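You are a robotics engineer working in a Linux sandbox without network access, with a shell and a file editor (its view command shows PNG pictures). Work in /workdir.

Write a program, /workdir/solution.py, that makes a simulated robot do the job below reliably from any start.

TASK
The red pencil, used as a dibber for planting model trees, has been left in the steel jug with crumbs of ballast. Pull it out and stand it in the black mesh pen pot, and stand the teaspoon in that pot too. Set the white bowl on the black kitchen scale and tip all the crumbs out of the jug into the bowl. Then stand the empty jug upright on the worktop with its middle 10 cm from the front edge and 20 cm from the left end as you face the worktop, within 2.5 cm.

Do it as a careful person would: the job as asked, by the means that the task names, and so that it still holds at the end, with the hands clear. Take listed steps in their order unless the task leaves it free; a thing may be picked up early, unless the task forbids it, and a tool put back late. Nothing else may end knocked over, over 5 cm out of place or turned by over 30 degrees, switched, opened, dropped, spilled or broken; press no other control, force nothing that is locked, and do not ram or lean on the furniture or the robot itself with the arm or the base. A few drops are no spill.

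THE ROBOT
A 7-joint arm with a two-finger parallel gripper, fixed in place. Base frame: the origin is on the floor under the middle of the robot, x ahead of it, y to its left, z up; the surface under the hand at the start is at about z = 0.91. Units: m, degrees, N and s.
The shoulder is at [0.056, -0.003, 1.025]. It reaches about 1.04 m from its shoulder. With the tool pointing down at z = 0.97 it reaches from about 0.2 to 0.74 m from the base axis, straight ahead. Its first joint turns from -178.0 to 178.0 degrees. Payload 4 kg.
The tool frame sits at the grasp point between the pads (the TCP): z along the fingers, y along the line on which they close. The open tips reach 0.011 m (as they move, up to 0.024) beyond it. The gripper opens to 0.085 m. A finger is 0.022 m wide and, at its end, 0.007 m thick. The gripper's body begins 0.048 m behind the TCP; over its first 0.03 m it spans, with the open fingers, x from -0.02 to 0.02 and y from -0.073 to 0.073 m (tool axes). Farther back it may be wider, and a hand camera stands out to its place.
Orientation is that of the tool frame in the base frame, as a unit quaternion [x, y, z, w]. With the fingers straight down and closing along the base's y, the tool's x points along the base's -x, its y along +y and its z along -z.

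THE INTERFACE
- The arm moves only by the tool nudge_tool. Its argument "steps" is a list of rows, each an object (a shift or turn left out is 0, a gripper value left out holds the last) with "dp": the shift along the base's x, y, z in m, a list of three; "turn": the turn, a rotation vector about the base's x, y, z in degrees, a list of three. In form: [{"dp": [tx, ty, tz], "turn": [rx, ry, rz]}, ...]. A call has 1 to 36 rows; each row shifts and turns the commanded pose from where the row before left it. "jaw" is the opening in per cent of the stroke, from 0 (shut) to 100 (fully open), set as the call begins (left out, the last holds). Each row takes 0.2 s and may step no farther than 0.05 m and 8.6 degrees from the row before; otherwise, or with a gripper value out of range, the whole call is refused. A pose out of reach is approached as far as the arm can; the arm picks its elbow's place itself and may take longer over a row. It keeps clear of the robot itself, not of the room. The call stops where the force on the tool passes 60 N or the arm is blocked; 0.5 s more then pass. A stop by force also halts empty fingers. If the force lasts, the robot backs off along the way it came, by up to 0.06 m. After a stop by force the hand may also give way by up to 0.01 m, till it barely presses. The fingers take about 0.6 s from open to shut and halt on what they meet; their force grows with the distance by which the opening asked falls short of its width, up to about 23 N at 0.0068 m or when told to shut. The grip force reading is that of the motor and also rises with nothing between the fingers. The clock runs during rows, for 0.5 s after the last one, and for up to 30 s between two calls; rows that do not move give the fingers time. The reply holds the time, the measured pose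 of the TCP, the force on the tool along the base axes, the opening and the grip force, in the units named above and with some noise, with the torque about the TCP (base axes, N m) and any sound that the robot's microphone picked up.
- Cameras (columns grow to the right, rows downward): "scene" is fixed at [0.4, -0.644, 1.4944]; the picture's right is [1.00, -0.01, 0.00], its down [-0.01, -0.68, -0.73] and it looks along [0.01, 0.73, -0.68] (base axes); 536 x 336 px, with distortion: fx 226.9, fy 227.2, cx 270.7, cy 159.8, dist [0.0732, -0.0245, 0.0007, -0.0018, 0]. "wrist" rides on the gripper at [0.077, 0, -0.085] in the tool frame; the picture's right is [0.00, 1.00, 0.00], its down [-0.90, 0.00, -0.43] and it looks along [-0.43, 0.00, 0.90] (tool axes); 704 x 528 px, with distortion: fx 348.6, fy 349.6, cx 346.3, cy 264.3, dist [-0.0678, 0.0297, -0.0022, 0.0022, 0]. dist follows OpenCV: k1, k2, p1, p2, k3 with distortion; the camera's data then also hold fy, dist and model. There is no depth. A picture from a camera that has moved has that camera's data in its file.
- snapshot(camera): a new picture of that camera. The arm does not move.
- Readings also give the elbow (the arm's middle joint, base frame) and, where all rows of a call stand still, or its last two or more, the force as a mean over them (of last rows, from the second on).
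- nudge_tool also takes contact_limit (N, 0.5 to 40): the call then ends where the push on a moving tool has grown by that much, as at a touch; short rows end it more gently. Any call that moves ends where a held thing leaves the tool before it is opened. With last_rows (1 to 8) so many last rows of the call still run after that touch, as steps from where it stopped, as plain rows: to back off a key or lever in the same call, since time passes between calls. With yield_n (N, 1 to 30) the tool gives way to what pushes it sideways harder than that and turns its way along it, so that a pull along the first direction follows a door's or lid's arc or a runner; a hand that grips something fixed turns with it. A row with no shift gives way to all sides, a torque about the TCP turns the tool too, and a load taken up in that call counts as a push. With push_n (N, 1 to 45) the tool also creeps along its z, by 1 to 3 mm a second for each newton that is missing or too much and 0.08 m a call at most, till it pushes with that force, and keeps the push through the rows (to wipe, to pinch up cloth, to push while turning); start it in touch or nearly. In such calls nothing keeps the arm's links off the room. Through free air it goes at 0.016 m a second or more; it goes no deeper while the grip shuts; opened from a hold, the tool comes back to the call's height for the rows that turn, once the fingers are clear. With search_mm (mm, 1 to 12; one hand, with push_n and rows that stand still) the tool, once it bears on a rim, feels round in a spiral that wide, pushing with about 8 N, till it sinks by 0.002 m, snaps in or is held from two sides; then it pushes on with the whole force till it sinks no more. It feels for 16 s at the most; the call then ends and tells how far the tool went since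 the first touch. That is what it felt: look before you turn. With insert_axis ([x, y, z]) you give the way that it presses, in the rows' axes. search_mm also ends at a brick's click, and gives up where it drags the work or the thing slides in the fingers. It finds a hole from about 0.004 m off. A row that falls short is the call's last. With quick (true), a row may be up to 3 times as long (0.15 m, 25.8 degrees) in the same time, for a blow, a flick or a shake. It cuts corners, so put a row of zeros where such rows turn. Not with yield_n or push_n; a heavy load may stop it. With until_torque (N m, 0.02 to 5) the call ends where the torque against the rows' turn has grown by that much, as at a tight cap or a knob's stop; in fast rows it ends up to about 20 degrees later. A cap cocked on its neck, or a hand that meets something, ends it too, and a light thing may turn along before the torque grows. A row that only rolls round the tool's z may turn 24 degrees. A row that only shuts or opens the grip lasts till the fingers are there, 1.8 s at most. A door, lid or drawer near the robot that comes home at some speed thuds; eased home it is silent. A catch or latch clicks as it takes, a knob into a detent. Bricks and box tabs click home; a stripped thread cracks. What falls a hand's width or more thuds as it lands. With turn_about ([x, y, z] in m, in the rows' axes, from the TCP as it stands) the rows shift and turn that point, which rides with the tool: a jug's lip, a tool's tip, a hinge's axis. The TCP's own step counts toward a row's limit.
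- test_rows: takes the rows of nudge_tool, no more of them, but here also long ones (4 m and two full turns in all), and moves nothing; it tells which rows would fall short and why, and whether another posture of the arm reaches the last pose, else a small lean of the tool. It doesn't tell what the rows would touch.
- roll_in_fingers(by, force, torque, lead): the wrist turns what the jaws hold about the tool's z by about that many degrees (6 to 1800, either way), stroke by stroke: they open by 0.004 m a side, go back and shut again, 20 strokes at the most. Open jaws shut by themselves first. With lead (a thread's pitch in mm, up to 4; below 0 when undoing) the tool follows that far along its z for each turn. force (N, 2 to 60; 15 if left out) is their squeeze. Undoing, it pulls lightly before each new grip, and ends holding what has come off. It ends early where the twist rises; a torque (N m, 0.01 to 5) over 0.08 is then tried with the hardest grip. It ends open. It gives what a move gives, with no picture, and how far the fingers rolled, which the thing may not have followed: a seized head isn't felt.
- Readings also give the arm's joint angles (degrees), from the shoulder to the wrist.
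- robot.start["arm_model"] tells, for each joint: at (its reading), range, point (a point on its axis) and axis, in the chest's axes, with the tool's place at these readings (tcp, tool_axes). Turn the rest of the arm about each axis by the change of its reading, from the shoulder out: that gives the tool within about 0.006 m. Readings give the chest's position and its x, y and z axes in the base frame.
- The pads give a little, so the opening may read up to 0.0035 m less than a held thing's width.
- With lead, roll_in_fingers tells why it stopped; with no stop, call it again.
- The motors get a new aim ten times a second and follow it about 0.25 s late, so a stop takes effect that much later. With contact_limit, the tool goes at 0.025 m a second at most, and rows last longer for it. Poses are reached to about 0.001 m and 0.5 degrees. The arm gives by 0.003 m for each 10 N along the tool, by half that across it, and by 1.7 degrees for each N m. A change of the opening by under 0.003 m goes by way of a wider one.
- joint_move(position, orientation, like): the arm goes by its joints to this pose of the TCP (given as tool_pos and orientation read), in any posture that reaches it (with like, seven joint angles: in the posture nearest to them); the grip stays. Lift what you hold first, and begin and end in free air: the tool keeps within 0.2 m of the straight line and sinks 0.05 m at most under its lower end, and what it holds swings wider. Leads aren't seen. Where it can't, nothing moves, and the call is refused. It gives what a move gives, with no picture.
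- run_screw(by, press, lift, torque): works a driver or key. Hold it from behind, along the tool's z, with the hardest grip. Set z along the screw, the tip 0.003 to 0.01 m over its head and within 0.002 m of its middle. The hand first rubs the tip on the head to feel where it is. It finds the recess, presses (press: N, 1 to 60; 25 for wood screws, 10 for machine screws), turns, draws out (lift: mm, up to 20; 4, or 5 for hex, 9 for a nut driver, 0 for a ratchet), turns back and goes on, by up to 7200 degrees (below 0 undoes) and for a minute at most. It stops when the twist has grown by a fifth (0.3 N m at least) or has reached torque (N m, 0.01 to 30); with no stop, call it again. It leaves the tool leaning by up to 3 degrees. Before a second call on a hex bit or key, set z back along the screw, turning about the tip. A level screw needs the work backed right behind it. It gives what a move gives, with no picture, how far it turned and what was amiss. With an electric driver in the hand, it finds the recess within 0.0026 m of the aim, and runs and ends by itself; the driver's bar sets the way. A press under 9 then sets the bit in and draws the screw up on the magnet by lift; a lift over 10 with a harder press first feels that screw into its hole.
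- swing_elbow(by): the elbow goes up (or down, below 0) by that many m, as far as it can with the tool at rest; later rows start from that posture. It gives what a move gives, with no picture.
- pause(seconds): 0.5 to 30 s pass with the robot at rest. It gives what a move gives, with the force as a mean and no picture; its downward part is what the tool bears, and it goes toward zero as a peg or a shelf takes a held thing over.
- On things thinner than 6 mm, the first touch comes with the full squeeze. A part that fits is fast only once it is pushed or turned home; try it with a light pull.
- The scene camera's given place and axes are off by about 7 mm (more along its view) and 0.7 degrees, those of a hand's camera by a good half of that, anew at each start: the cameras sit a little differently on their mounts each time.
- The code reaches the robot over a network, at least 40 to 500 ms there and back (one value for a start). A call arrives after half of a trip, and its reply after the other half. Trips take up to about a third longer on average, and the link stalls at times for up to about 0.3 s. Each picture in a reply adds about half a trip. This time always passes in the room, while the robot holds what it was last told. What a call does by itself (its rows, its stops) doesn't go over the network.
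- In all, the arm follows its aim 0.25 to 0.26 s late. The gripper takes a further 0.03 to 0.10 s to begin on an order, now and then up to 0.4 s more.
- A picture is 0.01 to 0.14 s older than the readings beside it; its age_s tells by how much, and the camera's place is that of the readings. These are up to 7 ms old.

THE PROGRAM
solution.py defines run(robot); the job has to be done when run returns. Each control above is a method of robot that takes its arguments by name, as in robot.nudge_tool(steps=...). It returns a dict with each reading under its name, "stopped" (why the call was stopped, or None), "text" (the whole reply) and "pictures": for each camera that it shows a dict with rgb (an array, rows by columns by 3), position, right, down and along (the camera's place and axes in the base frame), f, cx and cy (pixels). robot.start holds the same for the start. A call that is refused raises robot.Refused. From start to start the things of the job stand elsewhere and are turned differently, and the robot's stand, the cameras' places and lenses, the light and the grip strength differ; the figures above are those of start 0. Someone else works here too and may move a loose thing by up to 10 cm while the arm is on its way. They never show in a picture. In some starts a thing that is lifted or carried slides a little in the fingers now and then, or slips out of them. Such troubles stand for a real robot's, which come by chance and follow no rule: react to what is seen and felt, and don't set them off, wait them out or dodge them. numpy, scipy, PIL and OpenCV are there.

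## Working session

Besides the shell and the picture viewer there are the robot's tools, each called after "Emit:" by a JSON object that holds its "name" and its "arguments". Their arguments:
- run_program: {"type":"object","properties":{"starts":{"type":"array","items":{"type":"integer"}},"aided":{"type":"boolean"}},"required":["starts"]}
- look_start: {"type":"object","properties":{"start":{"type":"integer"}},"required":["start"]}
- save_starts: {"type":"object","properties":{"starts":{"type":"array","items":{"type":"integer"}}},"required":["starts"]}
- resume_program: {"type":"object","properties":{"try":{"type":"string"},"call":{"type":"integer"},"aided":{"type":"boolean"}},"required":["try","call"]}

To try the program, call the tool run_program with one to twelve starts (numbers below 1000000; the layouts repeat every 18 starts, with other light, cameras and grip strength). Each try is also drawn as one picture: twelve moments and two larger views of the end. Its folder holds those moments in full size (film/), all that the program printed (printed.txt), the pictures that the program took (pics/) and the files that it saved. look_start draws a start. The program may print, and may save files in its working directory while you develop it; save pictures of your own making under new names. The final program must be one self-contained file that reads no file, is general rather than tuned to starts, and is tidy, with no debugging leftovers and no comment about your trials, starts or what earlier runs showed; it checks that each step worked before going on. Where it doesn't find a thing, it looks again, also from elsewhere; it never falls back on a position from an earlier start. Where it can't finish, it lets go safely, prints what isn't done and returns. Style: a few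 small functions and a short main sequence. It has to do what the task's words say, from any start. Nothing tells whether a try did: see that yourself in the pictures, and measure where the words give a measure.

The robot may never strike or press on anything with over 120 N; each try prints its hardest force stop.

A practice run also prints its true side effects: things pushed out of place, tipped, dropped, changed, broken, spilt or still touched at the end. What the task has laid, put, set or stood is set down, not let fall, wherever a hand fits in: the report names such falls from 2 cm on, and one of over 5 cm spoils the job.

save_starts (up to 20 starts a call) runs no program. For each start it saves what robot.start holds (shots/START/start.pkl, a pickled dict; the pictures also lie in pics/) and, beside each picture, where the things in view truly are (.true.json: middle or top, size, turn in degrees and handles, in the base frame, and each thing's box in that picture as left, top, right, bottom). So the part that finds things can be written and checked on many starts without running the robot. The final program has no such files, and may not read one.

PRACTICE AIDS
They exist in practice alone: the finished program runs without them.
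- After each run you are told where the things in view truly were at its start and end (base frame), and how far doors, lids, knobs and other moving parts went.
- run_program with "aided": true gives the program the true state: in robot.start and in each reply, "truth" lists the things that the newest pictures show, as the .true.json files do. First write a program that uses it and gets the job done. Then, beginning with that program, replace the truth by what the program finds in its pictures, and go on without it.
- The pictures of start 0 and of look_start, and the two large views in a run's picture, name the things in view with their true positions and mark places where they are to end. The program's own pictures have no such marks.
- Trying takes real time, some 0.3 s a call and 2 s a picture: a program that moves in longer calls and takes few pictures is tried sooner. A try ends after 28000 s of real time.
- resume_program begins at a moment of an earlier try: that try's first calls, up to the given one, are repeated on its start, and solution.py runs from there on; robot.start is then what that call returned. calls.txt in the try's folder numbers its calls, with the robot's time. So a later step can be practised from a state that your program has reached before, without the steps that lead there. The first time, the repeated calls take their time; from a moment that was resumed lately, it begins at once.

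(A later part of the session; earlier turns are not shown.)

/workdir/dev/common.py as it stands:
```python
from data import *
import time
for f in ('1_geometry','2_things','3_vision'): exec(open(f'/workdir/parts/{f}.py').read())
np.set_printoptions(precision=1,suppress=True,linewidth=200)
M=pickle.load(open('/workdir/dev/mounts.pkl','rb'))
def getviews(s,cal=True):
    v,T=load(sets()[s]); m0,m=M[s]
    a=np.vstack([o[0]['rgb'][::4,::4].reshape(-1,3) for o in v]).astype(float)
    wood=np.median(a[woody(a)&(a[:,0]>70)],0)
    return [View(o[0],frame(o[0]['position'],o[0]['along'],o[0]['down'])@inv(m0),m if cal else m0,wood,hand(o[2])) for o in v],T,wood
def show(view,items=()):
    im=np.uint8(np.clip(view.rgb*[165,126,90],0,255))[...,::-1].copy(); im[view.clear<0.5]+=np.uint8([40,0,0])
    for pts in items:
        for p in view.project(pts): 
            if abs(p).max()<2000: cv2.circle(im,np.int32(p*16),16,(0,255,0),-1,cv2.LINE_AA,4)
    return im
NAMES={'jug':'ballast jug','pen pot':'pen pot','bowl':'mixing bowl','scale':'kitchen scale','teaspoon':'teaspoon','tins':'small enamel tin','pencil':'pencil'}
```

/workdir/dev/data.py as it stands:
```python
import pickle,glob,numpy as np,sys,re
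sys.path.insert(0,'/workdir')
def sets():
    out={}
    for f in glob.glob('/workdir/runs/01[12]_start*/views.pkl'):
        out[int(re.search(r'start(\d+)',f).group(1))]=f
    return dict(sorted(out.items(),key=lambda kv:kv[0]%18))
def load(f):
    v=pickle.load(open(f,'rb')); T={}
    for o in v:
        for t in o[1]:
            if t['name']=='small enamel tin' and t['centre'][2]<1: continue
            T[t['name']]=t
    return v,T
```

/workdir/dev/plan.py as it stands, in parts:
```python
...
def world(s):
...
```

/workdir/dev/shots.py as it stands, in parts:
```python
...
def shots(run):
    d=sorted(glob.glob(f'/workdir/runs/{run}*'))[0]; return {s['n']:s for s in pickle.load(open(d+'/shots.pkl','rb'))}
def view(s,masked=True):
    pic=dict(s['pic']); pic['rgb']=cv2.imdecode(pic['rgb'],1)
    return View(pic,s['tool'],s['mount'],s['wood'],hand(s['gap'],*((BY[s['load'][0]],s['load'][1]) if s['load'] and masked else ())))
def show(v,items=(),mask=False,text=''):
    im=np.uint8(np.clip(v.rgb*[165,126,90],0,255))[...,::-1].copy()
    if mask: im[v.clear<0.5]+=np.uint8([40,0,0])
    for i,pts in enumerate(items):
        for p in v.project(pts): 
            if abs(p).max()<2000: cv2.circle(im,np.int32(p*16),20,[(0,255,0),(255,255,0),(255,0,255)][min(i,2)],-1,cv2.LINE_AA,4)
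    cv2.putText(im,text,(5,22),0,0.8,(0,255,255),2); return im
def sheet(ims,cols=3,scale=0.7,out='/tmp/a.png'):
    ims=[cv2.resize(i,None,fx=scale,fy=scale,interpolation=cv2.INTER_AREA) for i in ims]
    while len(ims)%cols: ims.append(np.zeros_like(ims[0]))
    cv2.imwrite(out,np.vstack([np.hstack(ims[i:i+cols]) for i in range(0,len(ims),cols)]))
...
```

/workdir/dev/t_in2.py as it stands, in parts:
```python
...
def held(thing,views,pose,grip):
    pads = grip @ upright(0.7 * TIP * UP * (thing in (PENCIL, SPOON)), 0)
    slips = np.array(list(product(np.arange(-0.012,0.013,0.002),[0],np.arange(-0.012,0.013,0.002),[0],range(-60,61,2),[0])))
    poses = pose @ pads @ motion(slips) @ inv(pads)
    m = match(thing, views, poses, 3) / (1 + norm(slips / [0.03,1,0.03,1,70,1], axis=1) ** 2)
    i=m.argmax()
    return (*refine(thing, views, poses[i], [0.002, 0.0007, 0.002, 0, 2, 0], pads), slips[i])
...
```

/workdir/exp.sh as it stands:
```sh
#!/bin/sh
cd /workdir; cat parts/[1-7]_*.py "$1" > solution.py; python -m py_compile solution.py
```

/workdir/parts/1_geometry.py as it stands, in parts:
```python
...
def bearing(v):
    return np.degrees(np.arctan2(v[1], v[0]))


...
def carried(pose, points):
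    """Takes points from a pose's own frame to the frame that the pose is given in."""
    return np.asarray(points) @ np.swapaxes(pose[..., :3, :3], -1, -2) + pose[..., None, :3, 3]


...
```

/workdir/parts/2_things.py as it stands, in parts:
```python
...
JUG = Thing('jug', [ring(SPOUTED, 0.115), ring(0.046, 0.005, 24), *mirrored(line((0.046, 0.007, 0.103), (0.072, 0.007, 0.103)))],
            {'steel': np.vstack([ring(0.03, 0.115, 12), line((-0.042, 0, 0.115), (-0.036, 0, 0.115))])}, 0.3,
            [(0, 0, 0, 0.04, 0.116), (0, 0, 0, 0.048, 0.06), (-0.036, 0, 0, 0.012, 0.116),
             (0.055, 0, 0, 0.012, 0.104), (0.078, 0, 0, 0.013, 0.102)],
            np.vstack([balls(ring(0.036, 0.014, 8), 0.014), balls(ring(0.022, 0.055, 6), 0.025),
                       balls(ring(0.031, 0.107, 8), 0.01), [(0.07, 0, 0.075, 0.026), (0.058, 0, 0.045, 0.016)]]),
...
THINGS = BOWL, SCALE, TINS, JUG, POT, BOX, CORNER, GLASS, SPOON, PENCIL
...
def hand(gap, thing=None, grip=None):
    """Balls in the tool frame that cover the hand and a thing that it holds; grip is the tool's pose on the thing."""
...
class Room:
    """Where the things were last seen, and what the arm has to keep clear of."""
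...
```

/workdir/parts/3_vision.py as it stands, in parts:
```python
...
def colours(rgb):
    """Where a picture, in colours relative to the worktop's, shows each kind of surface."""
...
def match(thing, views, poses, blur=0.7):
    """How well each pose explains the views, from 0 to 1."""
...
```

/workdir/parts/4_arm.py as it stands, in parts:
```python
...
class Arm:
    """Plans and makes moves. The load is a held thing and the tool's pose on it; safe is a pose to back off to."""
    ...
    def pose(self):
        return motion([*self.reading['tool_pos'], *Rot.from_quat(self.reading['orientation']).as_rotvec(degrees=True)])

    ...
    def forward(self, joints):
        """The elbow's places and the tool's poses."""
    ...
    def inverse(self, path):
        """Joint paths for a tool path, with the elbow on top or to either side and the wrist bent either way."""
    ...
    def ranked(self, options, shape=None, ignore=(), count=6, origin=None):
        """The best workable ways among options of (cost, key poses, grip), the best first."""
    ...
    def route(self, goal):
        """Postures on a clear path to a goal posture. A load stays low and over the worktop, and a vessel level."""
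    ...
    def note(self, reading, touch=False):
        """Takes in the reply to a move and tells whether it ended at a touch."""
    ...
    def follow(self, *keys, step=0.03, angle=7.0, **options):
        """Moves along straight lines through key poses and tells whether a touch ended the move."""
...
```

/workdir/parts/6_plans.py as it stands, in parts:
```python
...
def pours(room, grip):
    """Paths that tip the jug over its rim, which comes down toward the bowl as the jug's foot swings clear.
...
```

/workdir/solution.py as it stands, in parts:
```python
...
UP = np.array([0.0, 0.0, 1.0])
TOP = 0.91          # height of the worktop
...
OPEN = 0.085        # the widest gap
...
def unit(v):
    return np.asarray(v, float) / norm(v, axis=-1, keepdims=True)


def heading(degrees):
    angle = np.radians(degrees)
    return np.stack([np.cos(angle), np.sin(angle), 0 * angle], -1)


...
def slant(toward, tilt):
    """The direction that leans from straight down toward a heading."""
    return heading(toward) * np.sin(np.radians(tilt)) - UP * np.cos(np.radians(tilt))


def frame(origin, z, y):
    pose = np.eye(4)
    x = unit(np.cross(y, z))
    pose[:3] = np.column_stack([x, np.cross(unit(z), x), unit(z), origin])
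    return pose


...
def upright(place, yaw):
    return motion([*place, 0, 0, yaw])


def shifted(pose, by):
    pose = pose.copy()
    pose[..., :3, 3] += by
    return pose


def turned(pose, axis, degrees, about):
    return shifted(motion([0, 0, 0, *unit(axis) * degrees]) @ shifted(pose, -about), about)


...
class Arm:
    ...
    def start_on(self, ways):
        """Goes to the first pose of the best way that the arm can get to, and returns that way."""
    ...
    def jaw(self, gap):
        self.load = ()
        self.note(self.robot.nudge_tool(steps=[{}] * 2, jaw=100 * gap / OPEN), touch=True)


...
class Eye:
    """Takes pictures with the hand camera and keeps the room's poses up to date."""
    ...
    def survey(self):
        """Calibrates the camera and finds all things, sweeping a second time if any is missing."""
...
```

View /tmp/a.png

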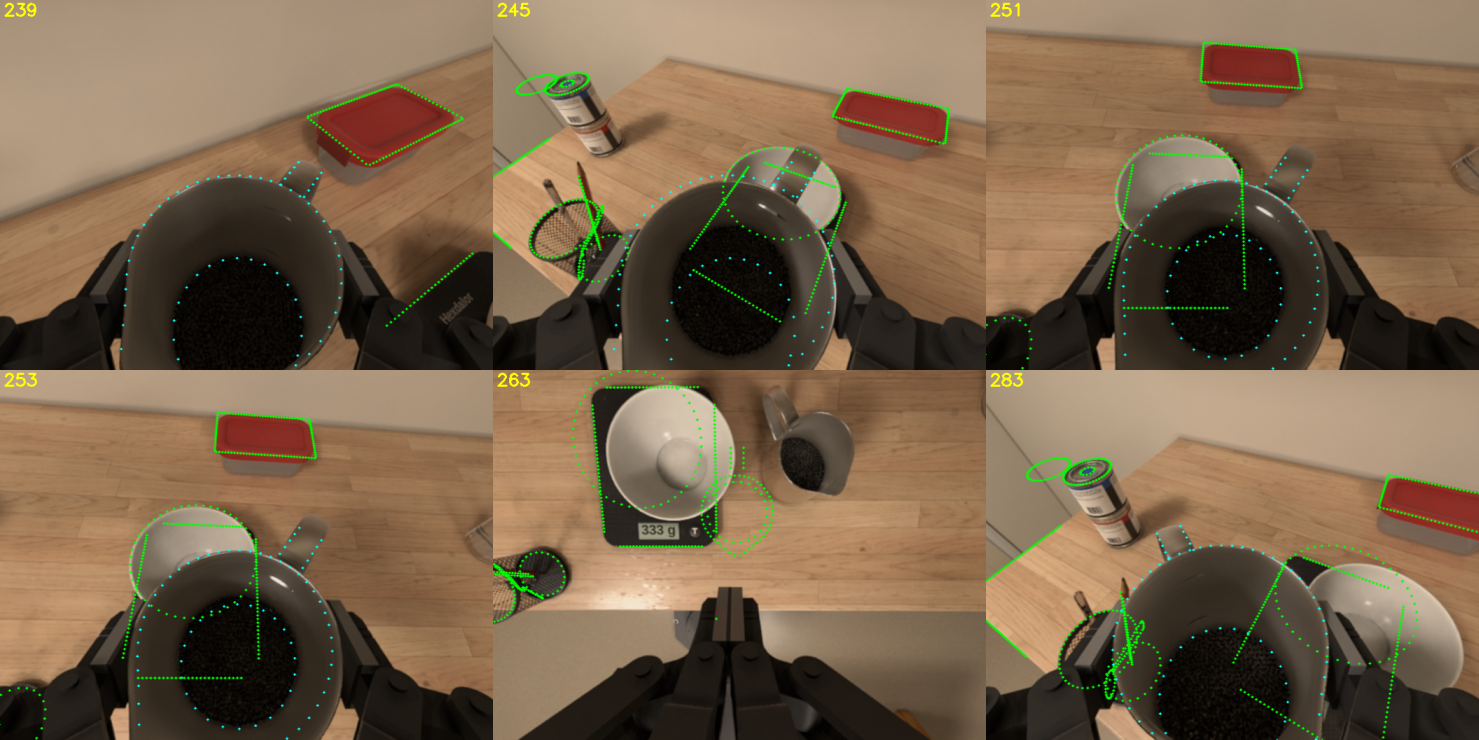

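```bash
cd /workdir; cp runs/032_start8/shots.pkl /workdir/dev/s8.pkl; cat > dev/e8.py <<'E'


import pickle
def run(robot):
    s={s['n']:s for s in pickle.load(open('/workdir/dev/s8.pkl','rb'))}[253]; BY={t.name:t for t in THINGS}
    robot.start.setdefault('arm_model',pickle.load(open('/workdir/shots/8/start.pkl','rb'))['arm_model'])
    room=Room(np.array([-1,0,2.])); room.poses={BY[k]:p for k,p in s['poses'].items()}
    arm=Arm(robot,room); arm.note(robot.pause(seconds=0.5)); grip=s['load'][1]; arm.load=JUG,grip
    ways=[w for w in arm.ranked(pours(room,grip),hand(0.094,JUG,grip),count=30) if abs(w.keys[0]-arm.pose)[:3,:3].max()<0.03]
    print(len(ways)); keys=ways[0].keys; out=[]
    for k in [*keys,*keys[-2::-1]]:
        try: arm.follow(k,step=0.02,angle=4)
        except Setback as e: print(e)
        r=robot.snapshot(camera='wrist'); T={t['name']:t for t in r['truth']}; p=arm.pose@inv(grip); t=T.get('ballast jug'); out.append(r['pictures']['wrist']['rgb'])
        print(f"{np.degrees(np.arccos(p[2,2])):.0f} gap {arm.gap*1e3:.1f}",np.round(carried(p,[[0.021,0,0.058]])[0],3),t and (t['centre'],t['tilt'],t['foot_top_z']),T.get('mixing bowl',{}).get('centre'),np.round(arm.joints))
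E
./exp.sh dev/e8.py
```

```text
(no output)
```

Emit:
{"name": "resume_program", "arguments": {"try": "032_start8", "call": 253, "aided": true}}

```text
start 8: the program ran to its end; ended at 514 s after 23 calls; force stops 0; side effects: ballast jug was dropped, not set down; picture: runs/033_start8/film.png
truly, at the start (base frame, m): pencil middle [0.717, 0.348, 0.914], turned -131.0 degrees; pen pot middle [0.491, 0.196, 0.959], turned 3.0 degrees; teaspoon middle [0.538, -0.391, 0.917], turned -22.0 degrees; mixing bowl middle [0.637, -0.211, 0.944], turned -66.0 degrees; kitchen scale pan top [0.666, 0.0, 0.928], turned -90.0 degrees; ballast jug middle [0.633, 0.235, 0.968], turned -40.0 degrees; hobby cupboard worktop top [0.738, -0.55, 0.91], turned -90.0 degrees; kitchen scale tare button middle [0.562, -0.055, 0.929], slid to -0.0 (shut 0.0, open 0.002); kitchen scale middle [0.648, 0.0, 0.919], turned -90.0 degrees
truly, at the end (base frame, m): pencil middle [0.517, 0.182, 0.997], turned -24.0 degrees; pen pot middle [0.491, 0.196, 0.959], turned 3.0 degrees; teaspoon middle [0.498, 0.22, 0.981], turned -157.0 degrees; mixing bowl middle [0.647, -0.044, 0.962], turned -30.0 degrees; kitchen scale pan top [0.666, 0.0, 0.928], turned -90.0 degrees; ballast jug middle [0.732, -0.177, 0.968], turned 72.0 degrees; hobby cupboard worktop top [0.738, -0.55, 0.91], turned -90.0 degrees; kitchen scale tare button middle [0.562, -0.055, 0.929], slid to -0.0 (shut 0.0, open 0.002); kitchen scale middle [0.648, 0.0, 0.919], turned -90.0 degrees; lid middle [0.918, -0.1, 0.969], turned -90.0 degrees; spares box middle [0.918, -0.1, 0.94], turned -90.0 degrees
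truly, parts that move: kitchen scale tare button slides from 0 (shut) to 2 (open) mm: -0 at the start, -0 to -0 on the way, -0 at the end; top left hobby cupboard drawer slides from 0 (shut) to 475 (open) mm: 0 at the start, 0 to 0 on the way, 0 at the end; second left hobby cupboard drawer slides from 0 (shut) to 475 (open) mm: 0 at the start, 0 to 0 on the way, 0 at the end; third left hobby cupboard drawer slides from 0 (shut) to 475 (open) mm: 0 at the start, 0 to 0 on the way, 0 at the end; left hobby cupboard cupboard door turns from 0 (shut) to 94 (open) degrees: 0 at the start, 0 to 0 on the way, 0 at the end
1
5 gap 77.6 [ 0.644 -0.066  1.103] ([0.643, -0.064, 1.112], 5, [1.047, 1.177]) [0.669, -0.002, 0.962] [-123.  -17.  -96.  102.  -57.   35.   57.]
45 gap 77.6 [ 0.633 -0.085  1.122] ([0.641, -0.077, 1.128], 38, [1.04, 1.216]) [0.669, -0.002, 0.962] [-120.  -41.  -85.   84.  -32.   54.   46.]
70 gap 77.1 [ 0.632 -0.084  1.111] ([0.65, -0.073, 1.11], 57, [1.021, 1.199]) [0.669, -0.002, 0.962] [-120.  -56.  -85.   78.  -22.   58.   46.]
95 gap 77.1 [ 0.641 -0.071  1.086] ([0.666, -0.056, 1.074], 70, [0.999, 1.148]) [0.669, -0.002, 0.962] [-121.  -72.  -86.   74.  -14.   61.   46.]
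120 gap 77.1 [ 0.653 -0.05   1.096] ([0.676, -0.042, 1.073], 87, [1.013, 1.134]) [0.669, -0.002, 0.962] [-122.  -85.  -85.   69.   -4.   64.   50.]
140 gap 75.6 [ 0.663 -0.028  1.103] ([0.691, -0.011, 1.047], 54, [0.958, 1.137]) [0.67, -0.004, 0.962] [-122.  -95.  -84.   69.    4.   64.   54.]
120 gap 74.1 [ 0.652 -0.051  1.097] ([0.688, -0.018, 1.055], 52, [0.978, 1.132]) [0.67, -0.006, 0.964] [-122.  -85.  -85.   70.   -4.   64.   50.]
95 gap 73.7 [ 0.64  -0.072  1.086] ([0.683, -0.032, 1.065], 58, [0.97, 1.161]) [0.67, -0.007, 0.964] [-122.  -73.  -85.   74.  -14.   62.   47.]
70 gap 67.1 [ 0.632 -0.085  1.11 ] ([0.67, -0.068, 1.101], 55, [0.999, 1.204]) [0.668, -0.007, 0.962] [-121.  -56.  -85.   78.  -22.   58.   46.]
the jug slipped out of the fingers
65 gap 0.0 [ 0.632 -0.086  1.115] ([0.734, -0.182, 0.972], 4, [0.908, 1.036]) [0.653, -0.071, 0.976] [-120.  -54.  -84.   79.  -24.   57.   46.]
5 gap 0.0 [ 0.644 -0.066  1.103] ([0.732, -0.177, 0.968], 0, [0.91, 1.026]) [0.647, -0.044, 0.962] [-124.  -16.  -99.  102.  -56.   34.   57.]
```

```bash
cd /workdir/dev; cat > t_com.py <<'E'
from shots import *
np.set_printoptions(precision=3)
for run in ('032_start8','032_start3','032_start15','026_start12','025_start10','024_start6'):
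    S=shots(run); base=np.mean([s['moment'] for s in S.values() if not s['load']],0)
    print(run,base,[s['force'] for s in S.values()][:2])
    for n,s in S.items():
        if s['load'] and s['load'][0]=='jug':
            p=s['tool']@inv(s['load'][1]); print('  ',n,s['force'],(np.array(s['moment'])-base)@p[:3,:3],round(bearing(s['load'][1][:3,2])))
E
python t_com.py | head -70; grep -n "mean" /workdir/dev/e*.py | head
```

```text
032_start8 [ 0.002  0.001 -0.   ] [[0.17, 0.01, -0.19], [0.33, 0.05, -0.12]]
   51 [-0.08, 0.03, -2.85] [-0.007  0.02   0.04 ] 27
   55 [-0.15, 0.07, -3.04] [0.023 0.019 0.01 ] 27
   58 [0.02, -0.2, -2.93] [0.018 0.01  0.021] 27
   239 [-0.04, -0.15, -2.62] [-0.022 -0.026  0.031] 36
   245 [-0.09, 0.03, -3.1] [-0.024  0.026 -0.013] 36
   247 [-0.03, 0.06, -2.5] [-0.036  0.049  0.016] 36
   251 [0.1, 0.14, -2.94] [ 0.035  0.002 -0.03 ] 36
   253 [0.15, -0.01, -2.97] [ 0.009  0.02  -0.018] 36
   277 [0.0, -0.06, -3.06] [-0.004 -0.022 -0.019] -27
   281 [-0.06, -0.04, -2.98] [-0.007  0.01  -0.   ] -27
   283 [-0.11, -0.25, -2.67] [-0.052  0.005  0.001] -27
   287 [0.03, 0.19, -2.87] [-0.049  0.019 -0.   ] -27
   289 [0.04, 0.11, -3.0] [ 0.006 -0.03  -0.007] -27
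   296 [0.17, -0.1, -1.92] [-0.02   0.051  0.026] -27
   300 [0.04, -0.16, -2.03] [-0.037 -0.03   0.01 ] -27
   304 [0.11, -0.1, -1.88] [-0.039  0.034 -0.01 ] -27
032_start3 [ 0.     0.003 -0.   ] [[0.19, 0.07, 0.0], [0.15, 0.12, 0.23]]
   177 [-0.09, -0.13, -2.82] [-0.05  -0.034 -0.01 ] 36
   187 [-0.09, -0.22, -2.94] [-0.009  0.008 -0.001] 36
   189 [-0.15, -0.12, -2.85] [-0.06   0.021 -0.016] 36
   213 [0.06, 0.32, -3.13] [-0.017  0.013 -0.01 ] 27
   217 [-0.09, 0.0, -3.11] [-0.004 -0.013 -0.009] 27
   219 [0.04, -0.16, -2.95] [-0.03  -0.025  0.01 ] 27
   226 [0.14, -0.03, -2.03] [-0.02  -0.029  0.001] 27
   232 [-0.02, -0.01, -2.01] [0.027 0.019 0.02 ] 27
032_start15 [ 0.006 -0.007  0.003] [[0.0, 0.08, 0.02], [-0.22, -0.3, -0.01]]
   179 [0.17, 0.24, -2.85] [-0.001  0.022 -0.013] 27
   185 [-0.43, 0.15, -2.86] [ 0.011 -0.031 -0.005] 27
   187 [0.07, 0.12, -2.75] [0.013 0.009 0.008] 27
   194 [0.02, 0.02, -2.14] [-0.038  0.008  0.008] 27
   198 [0.2, 0.12, -1.83] [ 0.011 -0.023 -0.023] 27
026_start12 [0.003 0.009 0.   ] [[-0.13, 0.15, -0.14], [0.19, 0.01, 0.07]]
   171 [0.29, -0.08, -2.88] [ 0.016 -0.024  0.   ] 145
   175 [-0.14, -0.12, -2.89] [ 0.043 -0.013 -0.04 ] 145
   177 [-0.02, 0.36, -2.92] [ 0.049  0.006 -0.008] 145
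   184 [-0.06, -0.01, -1.92] [-0.014  0.002  0.04 ] 145
   188 [-0.05, -0.28, -2.13] [ 0.02 -0.06  0.01] 145
025_start10 [ 0.002 -0.006  0.001] [[0.02, 0.06, 0.0], [0.0, -0.27, -0.08]]
   168 [0.06, 0.01, -2.89] [ 0.039  0.028 -0.011] 145
   172 [0.21, -0.15, -2.76] [ 0.014  0.005 -0.01 ] 145
   174 [0.17, -0.08, -2.95] [ 0.003 -0.024  0.017] 145
   181 [-0.1, -0.07, -2.09] [ 0.018 -0.004 -0.021] 145
   185 [0.01, -0.12, -2.06] [0.024 0.015 0.029] 145
   188 [0.08, -0.05, -2.2] [-0.017  0.033  0.019] 145
024_start6 [-0.004  0.002  0.004] [[0.03, 0.02, 0.16], [-0.14, 0.19, -0.05]]
   173 [0.07, -0.06, -2.99] [ 0.003 -0.027 -0.004] 20
   179 [0.0, 0.27, -2.74] [ 0.009 -0.003  0.016] 20
   181 [-0.36, -0.19, -2.79] [ 0.059  0.007 -0.014] 20
   212 [0.08, -0.2, -3.06] [0.015 0.024 0.016] 35
   216 [0.09, -0.13, -3.02] [-0.016  0.039 -0.02 ] 35
   218 [0.11, 0.0, -3.15] [ 0.015  0.011 -0.003] 35
   227 [0.07, 0.1, -3.02] [ 0.013 -0.057  0.03 ] 35
   231 [0.02, 0.28, -2.51] [-0.054  0.069  0.003] 35
   233 [-0.02, -0.06, -3.02] [-0.011  0.068  0.007] 35
   256 [0.05, 0.11, -2.77] [-0.005  0.032  0.026] 35
   275 [-0.05, -0.25, -3.0] [ 0.007 -0.034 -0.004] 20
   279 [0.16, 0.17, -2.9] [-0.024 -0.    -0.035] 20
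   281 [-0.24, 0.11, -2.92] [-0.033  0.025  0.013] 20
   284 [0.0, -0.01, -2.78] [ 0.064 -0.124  0.015] 20
   288 [-0.05, 0.31, -3.0] [-0.025  0.01   0.014] 20
   290 [0.09, -0.02, -2.79] [ 0.004  0.017 -0.025] 20
   296 [-0.03, -0.12, -2.06] [ 0.013  0.013 -0.024] 20
   302 [-0.31, 0.1, -1.94] [ 0.024 -0.022 -0.004] 20
   304 [0.19, 0.0, -1.86] [0.026 0.007 0.006] 20
   308 [0.1, 0.1, -1.9] [ 0.048 -0.048 -0.019] 20
   312 [0.25, 0.21, -2.04] [ 0.02   0.014 -0.024] 20
   314 [0.06, 0.3, -2.29] [0.026 0.007 0.016] 20
/workdir/dev/e1.py:3:        print(tag,'z %.1f'%(r['tool_pos'][2]*1e3),'gap %.1f'%(r['finger_gap']*1e3),'gf',r['gripper_force'],'F',r.get('mean force') or r['ft_force'],r['stopped'] and r['stopped'][:50]); return r
/workdir/dev/e2.py:15:        print('dz',dz,'gap %.1f'%(arm.gap*1e3),r['mean force'] if 'mean force' in r else r['ft_force'],'z %.1f'%((arm.pose-p0)[2,3]*1e3),end=' ')
```

```bash
cd /workdir/dev; cat t_prof.py | head -40; cat e5.py | head -50; grep -h "jaw #[0-9]* 0 -> 7[0-9]" -A1 ../runs/0[12]*/log.txt ../runs/032*/log.txt | grep "load.* jug" | awk '{print $6,$8,$9,$10,$11}' | sort | uniq -c
```

```text
from common import *
ims=[]
for s in (18,21,22,25,32,6,17):
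    views,T,_=getviews(s); t=T['pencil']; sl=np.degrees(np.arcsin((t['foot_top_z'][1]-t['foot_top_z'][0]-0.006)/0.172))
    P=upright(t['centre'],t['yaw'])@motion([0,0,0,0,sl*(sl>3),0]); g=carried(P,plane(np.zeros(3),(0.1,0.012),0.0003))
    v=views[-1]; a=np.uint8(np.clip(v.sample(v.rgb,g)*[165,126,90],0,255))[...,::-1]; b=np.uint8(v.sample(v.colours['red'],g)*255)[...,None].repeat(3,2)
    for im in (a,b):
        for x in range(-80,81,20): im[:8,int((x+100)/0.3)]=(0,255,0)
    ims.append(np.hstack([a,b]))
cv2.imwrite('/tmp/a.png',np.vstack(ims))
def run(robot):
    arm=Arm(robot,Room([9,9,9])); arm.note(robot.pause(seconds=0.5)); p0=arm.pose; z0=p0[2,3]
    def truth(name=None):
        r=robot.snapshot(camera='wrist')
        if name: cv2.imwrite(name+'.png',r['pictures']['wrist']['rgb'][...,::-1])
        return [a for a in r['truth'] if a['name']=='pencil'][0]
    def raw(**k): arm.reading=robot.nudge_tool(**k); return arm.reading
    for i,(dz,jaw) in enumerate([(-0.0015,0),(0.0005,0),(-0.0015,0.005),(0.0005,0.005)]*2):
        arm.follow(shifted(p0,dz*UP),step=0.003)
        raw(steps=[{}]*4,jaw=jaw/0.00085); o=f"dz {dz*1e3} jaw {jaw*1e3:.0f}: {arm.gap*1e3:.1f} gf {arm.reading['gripper_force']:.0f} F {arm.reading['ft_force']}"
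        raw(steps=[{'dp':[0,0,0.008]}]*4); o+=f' lift {arm.gap*1e3:.1f}'
        arm.reading=robot.pause(seconds=8); t=truth(f'x{i}'); o+=f" later {arm.gap*1e3:.1f} z {(t['centre'][2]-TOP-0.004-arm.pose[2,3]+z0)*1e3:.0f} span {(t['foot_top_z'][1]-t['foot_top_z'][0])*1e3:.0f} roll {t['tilt']}"
        print(o); raw(steps=[{'dp':[0,0,(z0+0.002-arm.pose[2,3])/3]}]*3); arm.jaw(0.022)
      1 77.3 [0.0 0.0 102] 145/66
      1 77.6 [0.0 0.0 102] 36/66
      1 77.7 [0.0 0.0 102] 145/66
      1 77.9 [0.0 0.0 102] 35/66
      1 77.9 [0.0 0.0 102] 36/66
      1 77.9 [0.9 -0.6 102] 145/22
      1 78.0 [-1.1 -0.3 103] 35/45
      1 78.0 [0.0 0.0 102] 35/58
      1 78.1 [0.0 -0.2 101] 35/38
      1 78.2 [0.0 0.0 102] 35/66
      1 78.3 [0.0 0.0 102] -27/66
      1 78.3 [0.0 0.0 102] 27/66
      1 78.4 [0.0 0.0 102] 0/66
      2 78.4 [0.0 0.0 102] 20/66
      1 78.5 [0.0 0.0 102] 27/66
      1 78.6 [0.0 0.0 102] 145/58
      1 78.7 [0.2 -0.8 101] 130/25
      1 78.8 [0.0 0.0 102] 27/66
      1 79.1 [0.0 0.0 102] 180/58
      1 79.2 [0.0 0.0 102] 180/50
```

```bash
cd /workdir; cat > dev/e9.py <<'E'


def run(robot):
    eye=Eye(Arm(robot,Room(robot.start['pictures']['scene']['position']))); arm=eye.arm; room=eye.room; JUG.sure=0.2; eye.survey(); arm.jaw(OPEN)
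    def truth(): return [a for a in robot.snapshot(camera='wrist')['truth'] if a['name']=='ballast jug'][0]
    for toward in (27,145):
        first=True
        for z in (0.102,0.098,0.094,0.090,0.106):
            pose=room.poses[JUG]; grip=frame(z*UP,slant(toward,66),-heading(toward+90)); tool=pose@grip; near=shifted(tool,0.045*unit(UP-tool[:3,2]))
            try:
                if first: arm.start_on(arm.ranked([(0,[shifted(near,0.06*UP),near,tool],None)],None,[JUG])); first=False
                arm.follow(near); t=truth(); pose=room.poses[JUG]=upright(np.array([*t['centre'][:2],TOP])-0.021*heading(t['yaw']),t['yaw']); tool=pose@grip
                hit=arm.follow(shifted(tool,0.004*UP),tool,step=0.005,contact_limit=4); arm.jaw(0); o=f'toward {toward} z {z*1e3:.0f} hit {hit} gap {arm.gap*1e3:.1f} gf {arm.reading["gripper_force"]:.0f}:'
                hi=shifted(tool,0.05*UP); arm.follow(hi,step=0.01)
                for a in (20,45):
                    p=turned(hi,hi[:3,1],-a,hi[:3,3]); arm.follow(p,angle=4); arm.note(robot.pause(seconds=2)); t=truth(); o+=f" {a}:{t['tilt']}"
                arm.note(robot.pause(seconds=5)); t=truth(); o+=f" later {t['tilt']} gap {arm.gap*1e3:.1f}"
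                p=turned(p,p[:3,1],t['tilt'],p[:3,3]); arm.follow(p,angle=4); t=truth(); print(o,'back',t['tilt'],f"slid {(1.018-t['centre'][2]+z*0-0.0)*1e3:.0f}")
                arm.follow(shifted(p,-0.07*UP),step=0.005,contact_limit=4); arm.jaw(OPEN); arm.follow(shifted(arm.pose,0.05*unit(UP-arm.pose[:3,2])))
            except Setback as e: print(e); return
        arm.follow(shifted(arm.pose,0.08*UP))
E
./exp.sh dev/e9.py; python - <<'E'
import sys; sys.path.insert(0,'/workdir')
from solution import *
g=frame(0.1*UP,slant(27,66),-heading(117)); p=turned(g,g[:3,1],-20,g[:3,3]); print(np.degrees(np.arccos(-p[2,2])), g[2,0])
E
```

```text
45.99999999999999 0.913545457642601
```

Emit:
{"name": "run_program", "arguments": {"starts": [0,15], "aided": true}}

```text
start 0: the program ran to its end; ended at 150 s after 67 calls; force stops 0; side effects: none; picture: runs/034_start0/film.png
truly, at the start (base frame, m): pencil middle [0.667, 0.398, 0.914], turned -131.0 degrees; pen pot middle [0.419, 0.038, 0.959], turned 137.0 degrees; teaspoon middle [0.453, -0.458, 0.917], turned -18.0 degrees; mixing bowl middle [0.554, -0.187, 0.944], turned -175.0 degrees; kitchen scale pan top [0.616, 0.05, 0.928], turned -90.0 degrees; ballast jug middle [0.748, 0.25, 0.968], turned -40.0 degrees; hobby cupboard worktop top [0.688, -0.5, 0.91], turned -90.0 degrees; kitchen scale tare button middle [0.512, -0.005, 0.929], slid to -0.0 (shut 0.0, open 0.002); kitchen scale middle [0.598, 0.05, 0.919], turned -90.0 degrees
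truly, at the end (base frame, m): pencil middle [0.667, 0.398, 0.914], turned -131.0 degrees; pen pot middle [0.419, 0.038, 0.959], turned 137.0 degrees; teaspoon middle [0.453, -0.458, 0.917], turned -18.0 degrees; mixing bowl middle [0.554, -0.187, 0.944], turned -175.0 degrees; kitchen scale pan top [0.616, 0.05, 0.928], turned -90.0 degrees; ballast jug middle [0.749, 0.249, 0.968], turned -43.0 degrees; hobby cupboard worktop top [0.688, -0.5, 0.91], turned -90.0 degrees; small enamel tin middle [0.62, 0.448, 1.018], turned 180.0 degrees; small enamel tin middle [0.62, 0.448, 0.946], turned 180.0 degrees; kitchen scale middle [0.598, 0.05, 0.919], turned -90.0 degrees; lid middle [0.868, -0.05, 0.969], turned -90.0 degrees; spares box middle [0.868, -0.05, 0.94], turned -90.0 degrees
truly, parts that move: kitchen scale tare button slides from 0 (shut) to 2 (open) mm: -0 at the start, -0 to -0 on the way, -0 at the end
toward 27 z 102 hit False gap 78.2 gf 23: 20:20 45:40 later 40 gap 77.6 back 1 slid 4
toward 27 z 98 hit False gap 79.2 gf 22: 20:20 45:31 later 31 gap 78.8 back 1 slid 1
stopped in row 2: the held thing left the tool; the commanded pose is now the measured one

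start 15: the program ran to its end; ended at 95 s after 33 calls; force stops 0; side effects: none; picture: runs/034_start15/film.png
truly, at the start (base frame, m): pencil middle [0.617, 0.299, 0.914], turned -131.0 degrees; pen pot middle [0.371, -0.109, 0.959], turned 110.0 degrees; teaspoon middle [0.36, -0.262, 0.917], turned 86.0 degrees; mixing bowl middle [0.531, -0.392, 0.944], turned 83.0 degrees; kitchen scale pan top [0.566, -0.05, 0.928], turned -90.0 degrees; ballast jug middle [0.612, 0.132, 0.968], turned -40.0 degrees; hobby cupboard worktop top [0.638, -0.6, 0.91], turned -90.0 degrees; kitchen scale tare button middle [0.462, -0.105, 0.929], slid to -0.0 (shut 0.0, open 0.002); kitchen scale middle [0.548, -0.05, 0.919], turned -90.0 degrees
truly, at the end (base frame, m): pencil middle [0.617, 0.299, 0.914], turned -131.0 degrees; pen pot middle [0.371, -0.109, 0.959], turned 110.0 degrees; teaspoon middle [0.36, -0.262, 0.917], turned 86.0 degrees; kitchen scale pan top [0.566, -0.05, 0.928], turned -90.0 degrees; ballast jug middle [0.61, 0.131, 0.968], turned -42.0 degrees; small enamel tin middle [0.57, 0.348, 1.018], turned -180.0 degrees; small enamel tin middle [0.57, 0.348, 0.946], turned -180.0 degrees; kitchen scale middle [0.548, -0.05, 0.919], turned -90.0 degrees; top left hobby cupboard drawer middle [0.575, 0.171, 0.778], slid to 0.0 (shut 0.0, open 0.475); lid middle [0.818, -0.15, 0.969], turned -90.0 degrees; spares box middle [0.818, -0.15, 0.94], turned -90.0 degrees; second left hobby cupboard drawer middle [0.575, 0.171, 0.634], slid to 0.0 (shut 0.0, open 0.475)
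truly, parts that move: kitchen scale tare button slides from 0 (shut) to 2 (open) mm: -0 at the start, -0 to -0 on the way, -0 at the end; top left hobby cupboard drawer slides from 0 (shut) to 475 (open) mm: 0 at the start, 0 to 0 on the way, 0 at the end; second left hobby cupboard drawer slides from 0 (shut) to 475 (open) mm: 0 at the start, 0 to 0 on the way, 0 at the end
stopped in row 5: the held thing left the tool; the commanded pose is now the measured one
```

```bash
cd /workdir; tail -12 runs/034_start0/calls.txt | tr '\n' ';'; echo; tail -9 runs/034_start15/calls.txt | tr '\n' ';'; python - <<'E'
import cv2,numpy as np,glob
a=sorted(glob.glob('/workdir/runs/034_start0/pics/*wrist.png')); print([x[-13:-10] for x in a])
ims=[cv2.resize(cv2.imread(f),None,fx=0.7,fy=0.7) for f in a[-11:]]
ims=[ims[i] for i in (1,2,4,6,7,9)]
cv2.imwrite('/tmp/a.png',np.vstack([np.hstack(ims[:3]),np.hstack(ims[3:])]))
E
```

```text
56 133.3 s snapshot;57 135.7 s nudge_tool;58 135.9 s snapshot;59 139.2 s nudge_tool;60 140.5 s nudge_tool;61 141.6 s nudge_tool;62 142.8 s nudge_tool;63 143.0 s snapshot;64 145.6 s nudge_tool;65 147.4 s nudge_tool;66 149.3 s nudge_tool;67 150.3 s nudge_tool;
25 50.7 s snapshot;26 79.3 s nudge_tool;27 83.3 s joint_move;28 86.6 s joint_move;29 87.8 s nudge_tool;30 88.2 s snapshot;31 91.0 s nudge_tool;32 92.9 s nudge_tool;33 95.2 s nudge_tool;['000', '006', '010', '015', '023', '028', '035', '043', '047', '050', '052', '058', '066', '069', '072', '074', '080']
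```

```bash
cd /workdir; grep -n "go #" runs/032_start8/log.txt | sed -n '/#22[0-9]\|#24[0-9]/p'; cd dev; cat > t_route.py <<'E'
from plan import *
import re,glob
# for each loaded jug move in the logs: largest tilt along the planned route
for run in ('032_start8','032_start3','032_start15','026_start12','025_start10','024_start6'):
    S={s['n']:s for s in pickle.load(open(f'/workdir/runs/{run}/shots.pkl','rb'))}; BY={t.name:t for t in THINGS}
    arm,room=world(int(run.split('start')[1])); last=None
    for l in open(f'/workdir/runs/{run}/log.txt'):
        m=re.match(r' go #(\d+) .*\] \S+ \[(.*)\]',l)
        if not m: continue
        n=int(m[1]); q=np.array(m[2].split(),float); s=S[max([k for k in S if k<n] or [min(S)])]
        if s['load'] and s['load'][0] in ('jug',) and last is not None and S[min([k for k in S if k>n] or [max(S)])]['load']:
            room.poses={BY[k]:p for k,p in s['poses'].items()}; arm.load=BY[s['load'][0]],s['load'][1]
            c=[j[0] for j in arm.inverse(s['tool'][None])]; q0=min(c,key=lambda j:abs(j-last).sum()); arm.reading=dict(arm.reading,**{'joint angles':q0,'finger_gap':0.078})
            st=np.vstack([q0,arm.route(q)]); path=np.vstack([np.linspace(a,b,12) for a,b in zip(st,st[1:])]); held=arm.forward(path)[1]@inv(arm.load[1])
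            print(run,n,q0,q,'legs',len(st)-1,'tilt',round(np.degrees(np.arccos(held[:,2,2].min()))),'zmax',round((held[:,2,3].max()-TOP)*1e3))
        last=q
E
OMP_NUM_THREADS=1 python t_route.py
```

```text
130: go #223 t423 n8 c-0.9 [723 162 1183] 5/31 [16 32 0.2 46 5.6 72 -18]
132: go #227 t439 n5 c4.4 [795 180 1129] -27/66 [33 40 1.2 67 71 55 -94]
138: go #243 t472 n42 c6.2 [506 -40 1148] 32/65 [-34 1.7 9.3 120 -75 65 110]
142: go #249 t483 n17 c8.2 [559 -44 1158] -3/52 [-92 -17 -64 112 -56 35 59]
032_start8 53 [  48.   28.    0.  106.   91.   53. -129.] [  33.   49.    3.   62.   72.   58. -101.] legs 2 tilt 5 zmax 51
032_start8 56 [  32.   49.    0.   62.   74.   59. -102.] [  33.   49.    3.   62.   72.   58. -100.] legs 1 tilt 1 zmax 51
032_start8 243 [  31.   48.    0.   67.   77.   55. -104.] [-34.   2.   9. 120. -75.  65. 110.] legs 4 tilt 55 zmax 255
032_start8 249 [-42.   2.   0. 119. -75.  65. 109.] [-92. -17. -64. 112. -56.  35.  59.] legs 2 tilt 12 zmax 138
032_start8 279 [ -36.   24.   -0.  113. -110.   40.  136.] [-32.  -3.  -8. 125. -83.  50. 106.] legs 2 tilt 5 zmax 139
032_start8 285 [-24.  -3.   0. 125. -83.  49. 106.] [-36.  -2.  -2. 124. -79.  57. 108.] legs 2 tilt 5 zmax 137
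032_start8 298 [-27.  10.   0. 110. -80.  53. 104.] [  7.  47.  -3.  68. -60.  91. 118.] legs 2 tilt 9 zmax 165
032_start8 302 [  8.  47.  -0.  68. -62.  92. 119.] [  7.  46.  -3.  67. -59.  91. 116.] legs 2 tilt 7 zmax 57
032_start3 185 [  41.   19.   -0.  122.  110.   44. -139.] [-95.  26. -81. 112. -50.  45.  95.] legs 5 tilt 35 zmax 414
032_start3 215 [-68.  28.  -0. 106. -57.  89. 138.] [ 59. -24.  72. 125. -55.  42.  96.] legs 3 tilt 13 zmax 166
032_start3 230 [ 27.  23.  82. 114. -82.  99. 117.] [  76.   39.    1.   84.   60.   91. -127.] legs 4 tilt 48 zmax 213
032_start15 183 [  39.   20.    0.  121.  102.   49. -137.] [-52.  -5.   0. 125. -76.  57. 115.] legs 4 tilt 30 zmax 383
032_start15 196 [-38.  -0.   0. 120. -81.  44. 112.] [  2.  30.  -1. 100. -62.  84. 132.] legs 2 tilt 6 zmax 147
026_start12 173 [-16.  54. -37.  61. -37.  80. 105.] [-98.  30. -62.  99. -42.  68. 100.] legs 2 tilt 10 zmax 145
026_start12 186 [-98.  23. -83. 113. -52.  47.  95.] [  9.  30.  -2. 102. -68.  76. 130.] legs 2 tilt 8 zmax 141
025_start10 170 [-13.  59. -35.  50. -36.  87. 101.] [-49.  -3.   1. 125. -72.  71. 111.] legs 2 tilt 6 zmax 150
025_start10 183 [-23.   3.  -0. 118. -83.  49. 105.] [ 12.  30.  -2.  87. -56.  74. 112.] legs 2 tilt 12 zmax 137
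025_start10 186 [ 14.  30.   0.  87. -57.  75. 113.] [ 16.  28.  -1.  84. -50.  74. 105.] legs 2 tilt 6 zmax 55
024_start6 177 [  53.   29.    0.  105.   82.   63. -129.] [ -40.   52.  -31.   44.  140. -104.  -76.] legs 4 tilt 13 zmax 135
024_start6 214 [-42.  45.   0.  73. 115. -87. -61.] [-34.  37.  -1.  67. 119. -98. -65.] legs 2 tilt 5 zmax 142
024_start6 225 [-33.  37.   0.  67. 119. -98. -64.] [  27.   21.   63.   71.  146.  -94. -106.] legs 2 tilt 50 zmax 192
024_start6 229 [  26.   23.   63.   70.  144.  -95. -105.] [-33.  37.   1.  67. 118. -98. -64.] legs 2 tilt 50 zmax 186
024_start6 277 [-46.  36.  -0.  91. -77.  67. 122.] [-38.  -2.  -9. 124. -81.  53. 107.] legs 2 tilt 4 zmax 138
024_start6 282 [-28.  -3.   0. 125. -82.  53. 107.] [-12.  15.   0.  70. -13.  87.  58.] legs 2 tilt 51 zmax 186
024_start6 286 [-13.  15.   0.  70. -13.  86.  57.] [-96.  26. -81. 113. -49.  46.  94.] legs 2 tilt 50 zmax 186
024_start6 300 [-99.  23. -83. 114. -52.  47.  95.] [  76.   31.   -2.   97. -115.  -80.   52.] legs 4 tilt 7 zmax 197
024_start6 306 [  78.   31.   -0.   98. -115.  -80.   52.] [  59.   42.  -44.   50. -136.  -96.   90.] legs 2 tilt 48 zmax 93
024_start6 310 [  60.   41.  -41.   51. -139.  -95.   91.] [  77.   31.   -1.   97. -115.  -80.   52.] legs 2 tilt 48 zmax 100
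```

```bash
cd /workdir; sed -n 7,18p runs/032_start8/log.txt | cut -c1-80; grep -h "search \(glass\|jug\) n6" runs/0[12]*/log.txt runs/032_start{3,15}/log.txt | cut -c1-45 | sort | tr '\n' ';'; cd dev; cat > t_j4.py <<'E'
from shots import *
S=shots('032_start2'); ks=sorted(S)[:5]; ims=[show(view(S[k]),text=str(k)) for k in ks[:3]]
for k in ks[:3]:
    v=view(S[k]); ims.append(np.uint8(np.dstack([v.colours['steel']*255,norm(v.edges,axis=2)*255,norm(v.edges,axis=2)*255])))
S=shots('032_start8'); ks=sorted(S)[:5]; ims+=[show(view(S[k]),text=str(k)) for k in (ks[0],ks[3],ks[4])]
sheet(ims,3,0.7)
E
python t_j4.py
```

```text
mount [1.5 -1.1 7.5] [-0.4 0.1 -0.2]
 search bowl n6 0.51 [639 -211 910] err[2.2 -0.1 0.0] yaw 0/-66 slope 0 tilt 0/0
 search scale n6 0.56 [647 0.3 910] 
 search tins n6 0.56 [670 398 910] 
 search jug n6 0.39 [619 248 910] err[1.4 -0.8 0.0] yaw -41/-40 slope 0 tilt 0/0
 search pen pot n6 0.39 [490 195 910] err[-1.0 -1.2 0.0] yaw 0/3 slope 0 tilt 0/
 search box n6 0.58 [919 -100 910] 
 search corner of the worktop n6 0.56 [428 549 910] 
 search glass n6 0.29 [706 403 910] 
 search teaspoon n6 0.40 [538 -390 910] err[-0.0 1.0 0.0] yaw -23/-22 slope 0 ti
 search pencil n6 0.24 [714 345 914] err[-3.1 -2.6 0.0] yaw 49/-131 slope 0 tilt
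 go #24 t71 n8 c-1.4 [439 198 1182] -1/16 [30 5.9 -3.9 77 9.4 84 -34]
 search glass n6 0.30 [734 -498 910] ; search glass n6 0.32 [639 -498 910] ; search glass n6 0.32 [639 -498 910] ; search glass n6 0.33 [686 -498 910] ; search glass n6 0.34 [639 -498 910] ; search glass n6 0.34 [639 -499 910] ; search glass n6 0.34 [639 -499 910] ; search glass n6 0.34 [686 -498 910] ; search glass n6 0.35 [686 -499 910] ; search glass n6 0.37 [639 -547 910] ; search glass n6 0.38 [639 -546 910] ; search glass n6 0.38 [639 -547 910] ; search glass n6 0.38 [639 -547 910] ; search glass n6 0.42 [448 169 910] ; search jug n6 0.35 [595 193 910] err[0.7 -0.; search jug n6 0.36 [579 243 910] err[0.4 -1.; search jug n6 0.36 [638 266 910] err[0.8 -1.; search jug n6 0.37 [579 243 910] err[1.1 -0.; search jug n6 0.38 [609 271 910] err[1.3 -1.; search jug n6 0.39 [598 145 910] err[1.5 -1.; search jug n6 0.39 [618 248 910] err[0.8 -0.; search jug n6 0.40 [598 145 910] err[1.4 -1.; search jug n6 0.40 [598 145 910] err[1.6 -1.; search jug n6 0.40 [598 145 910] err[1.7 -1.; search jug n6 0.42 [717 204 910] err[0.6 -0.; search jug n6 0.42 [717 204 910] err[0.8 0.0; search jug n6 0.43 [579 243 910] err[0.3 -1.; search jug n6 0.49 [717 204 910] err[1.0 -0.;
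```

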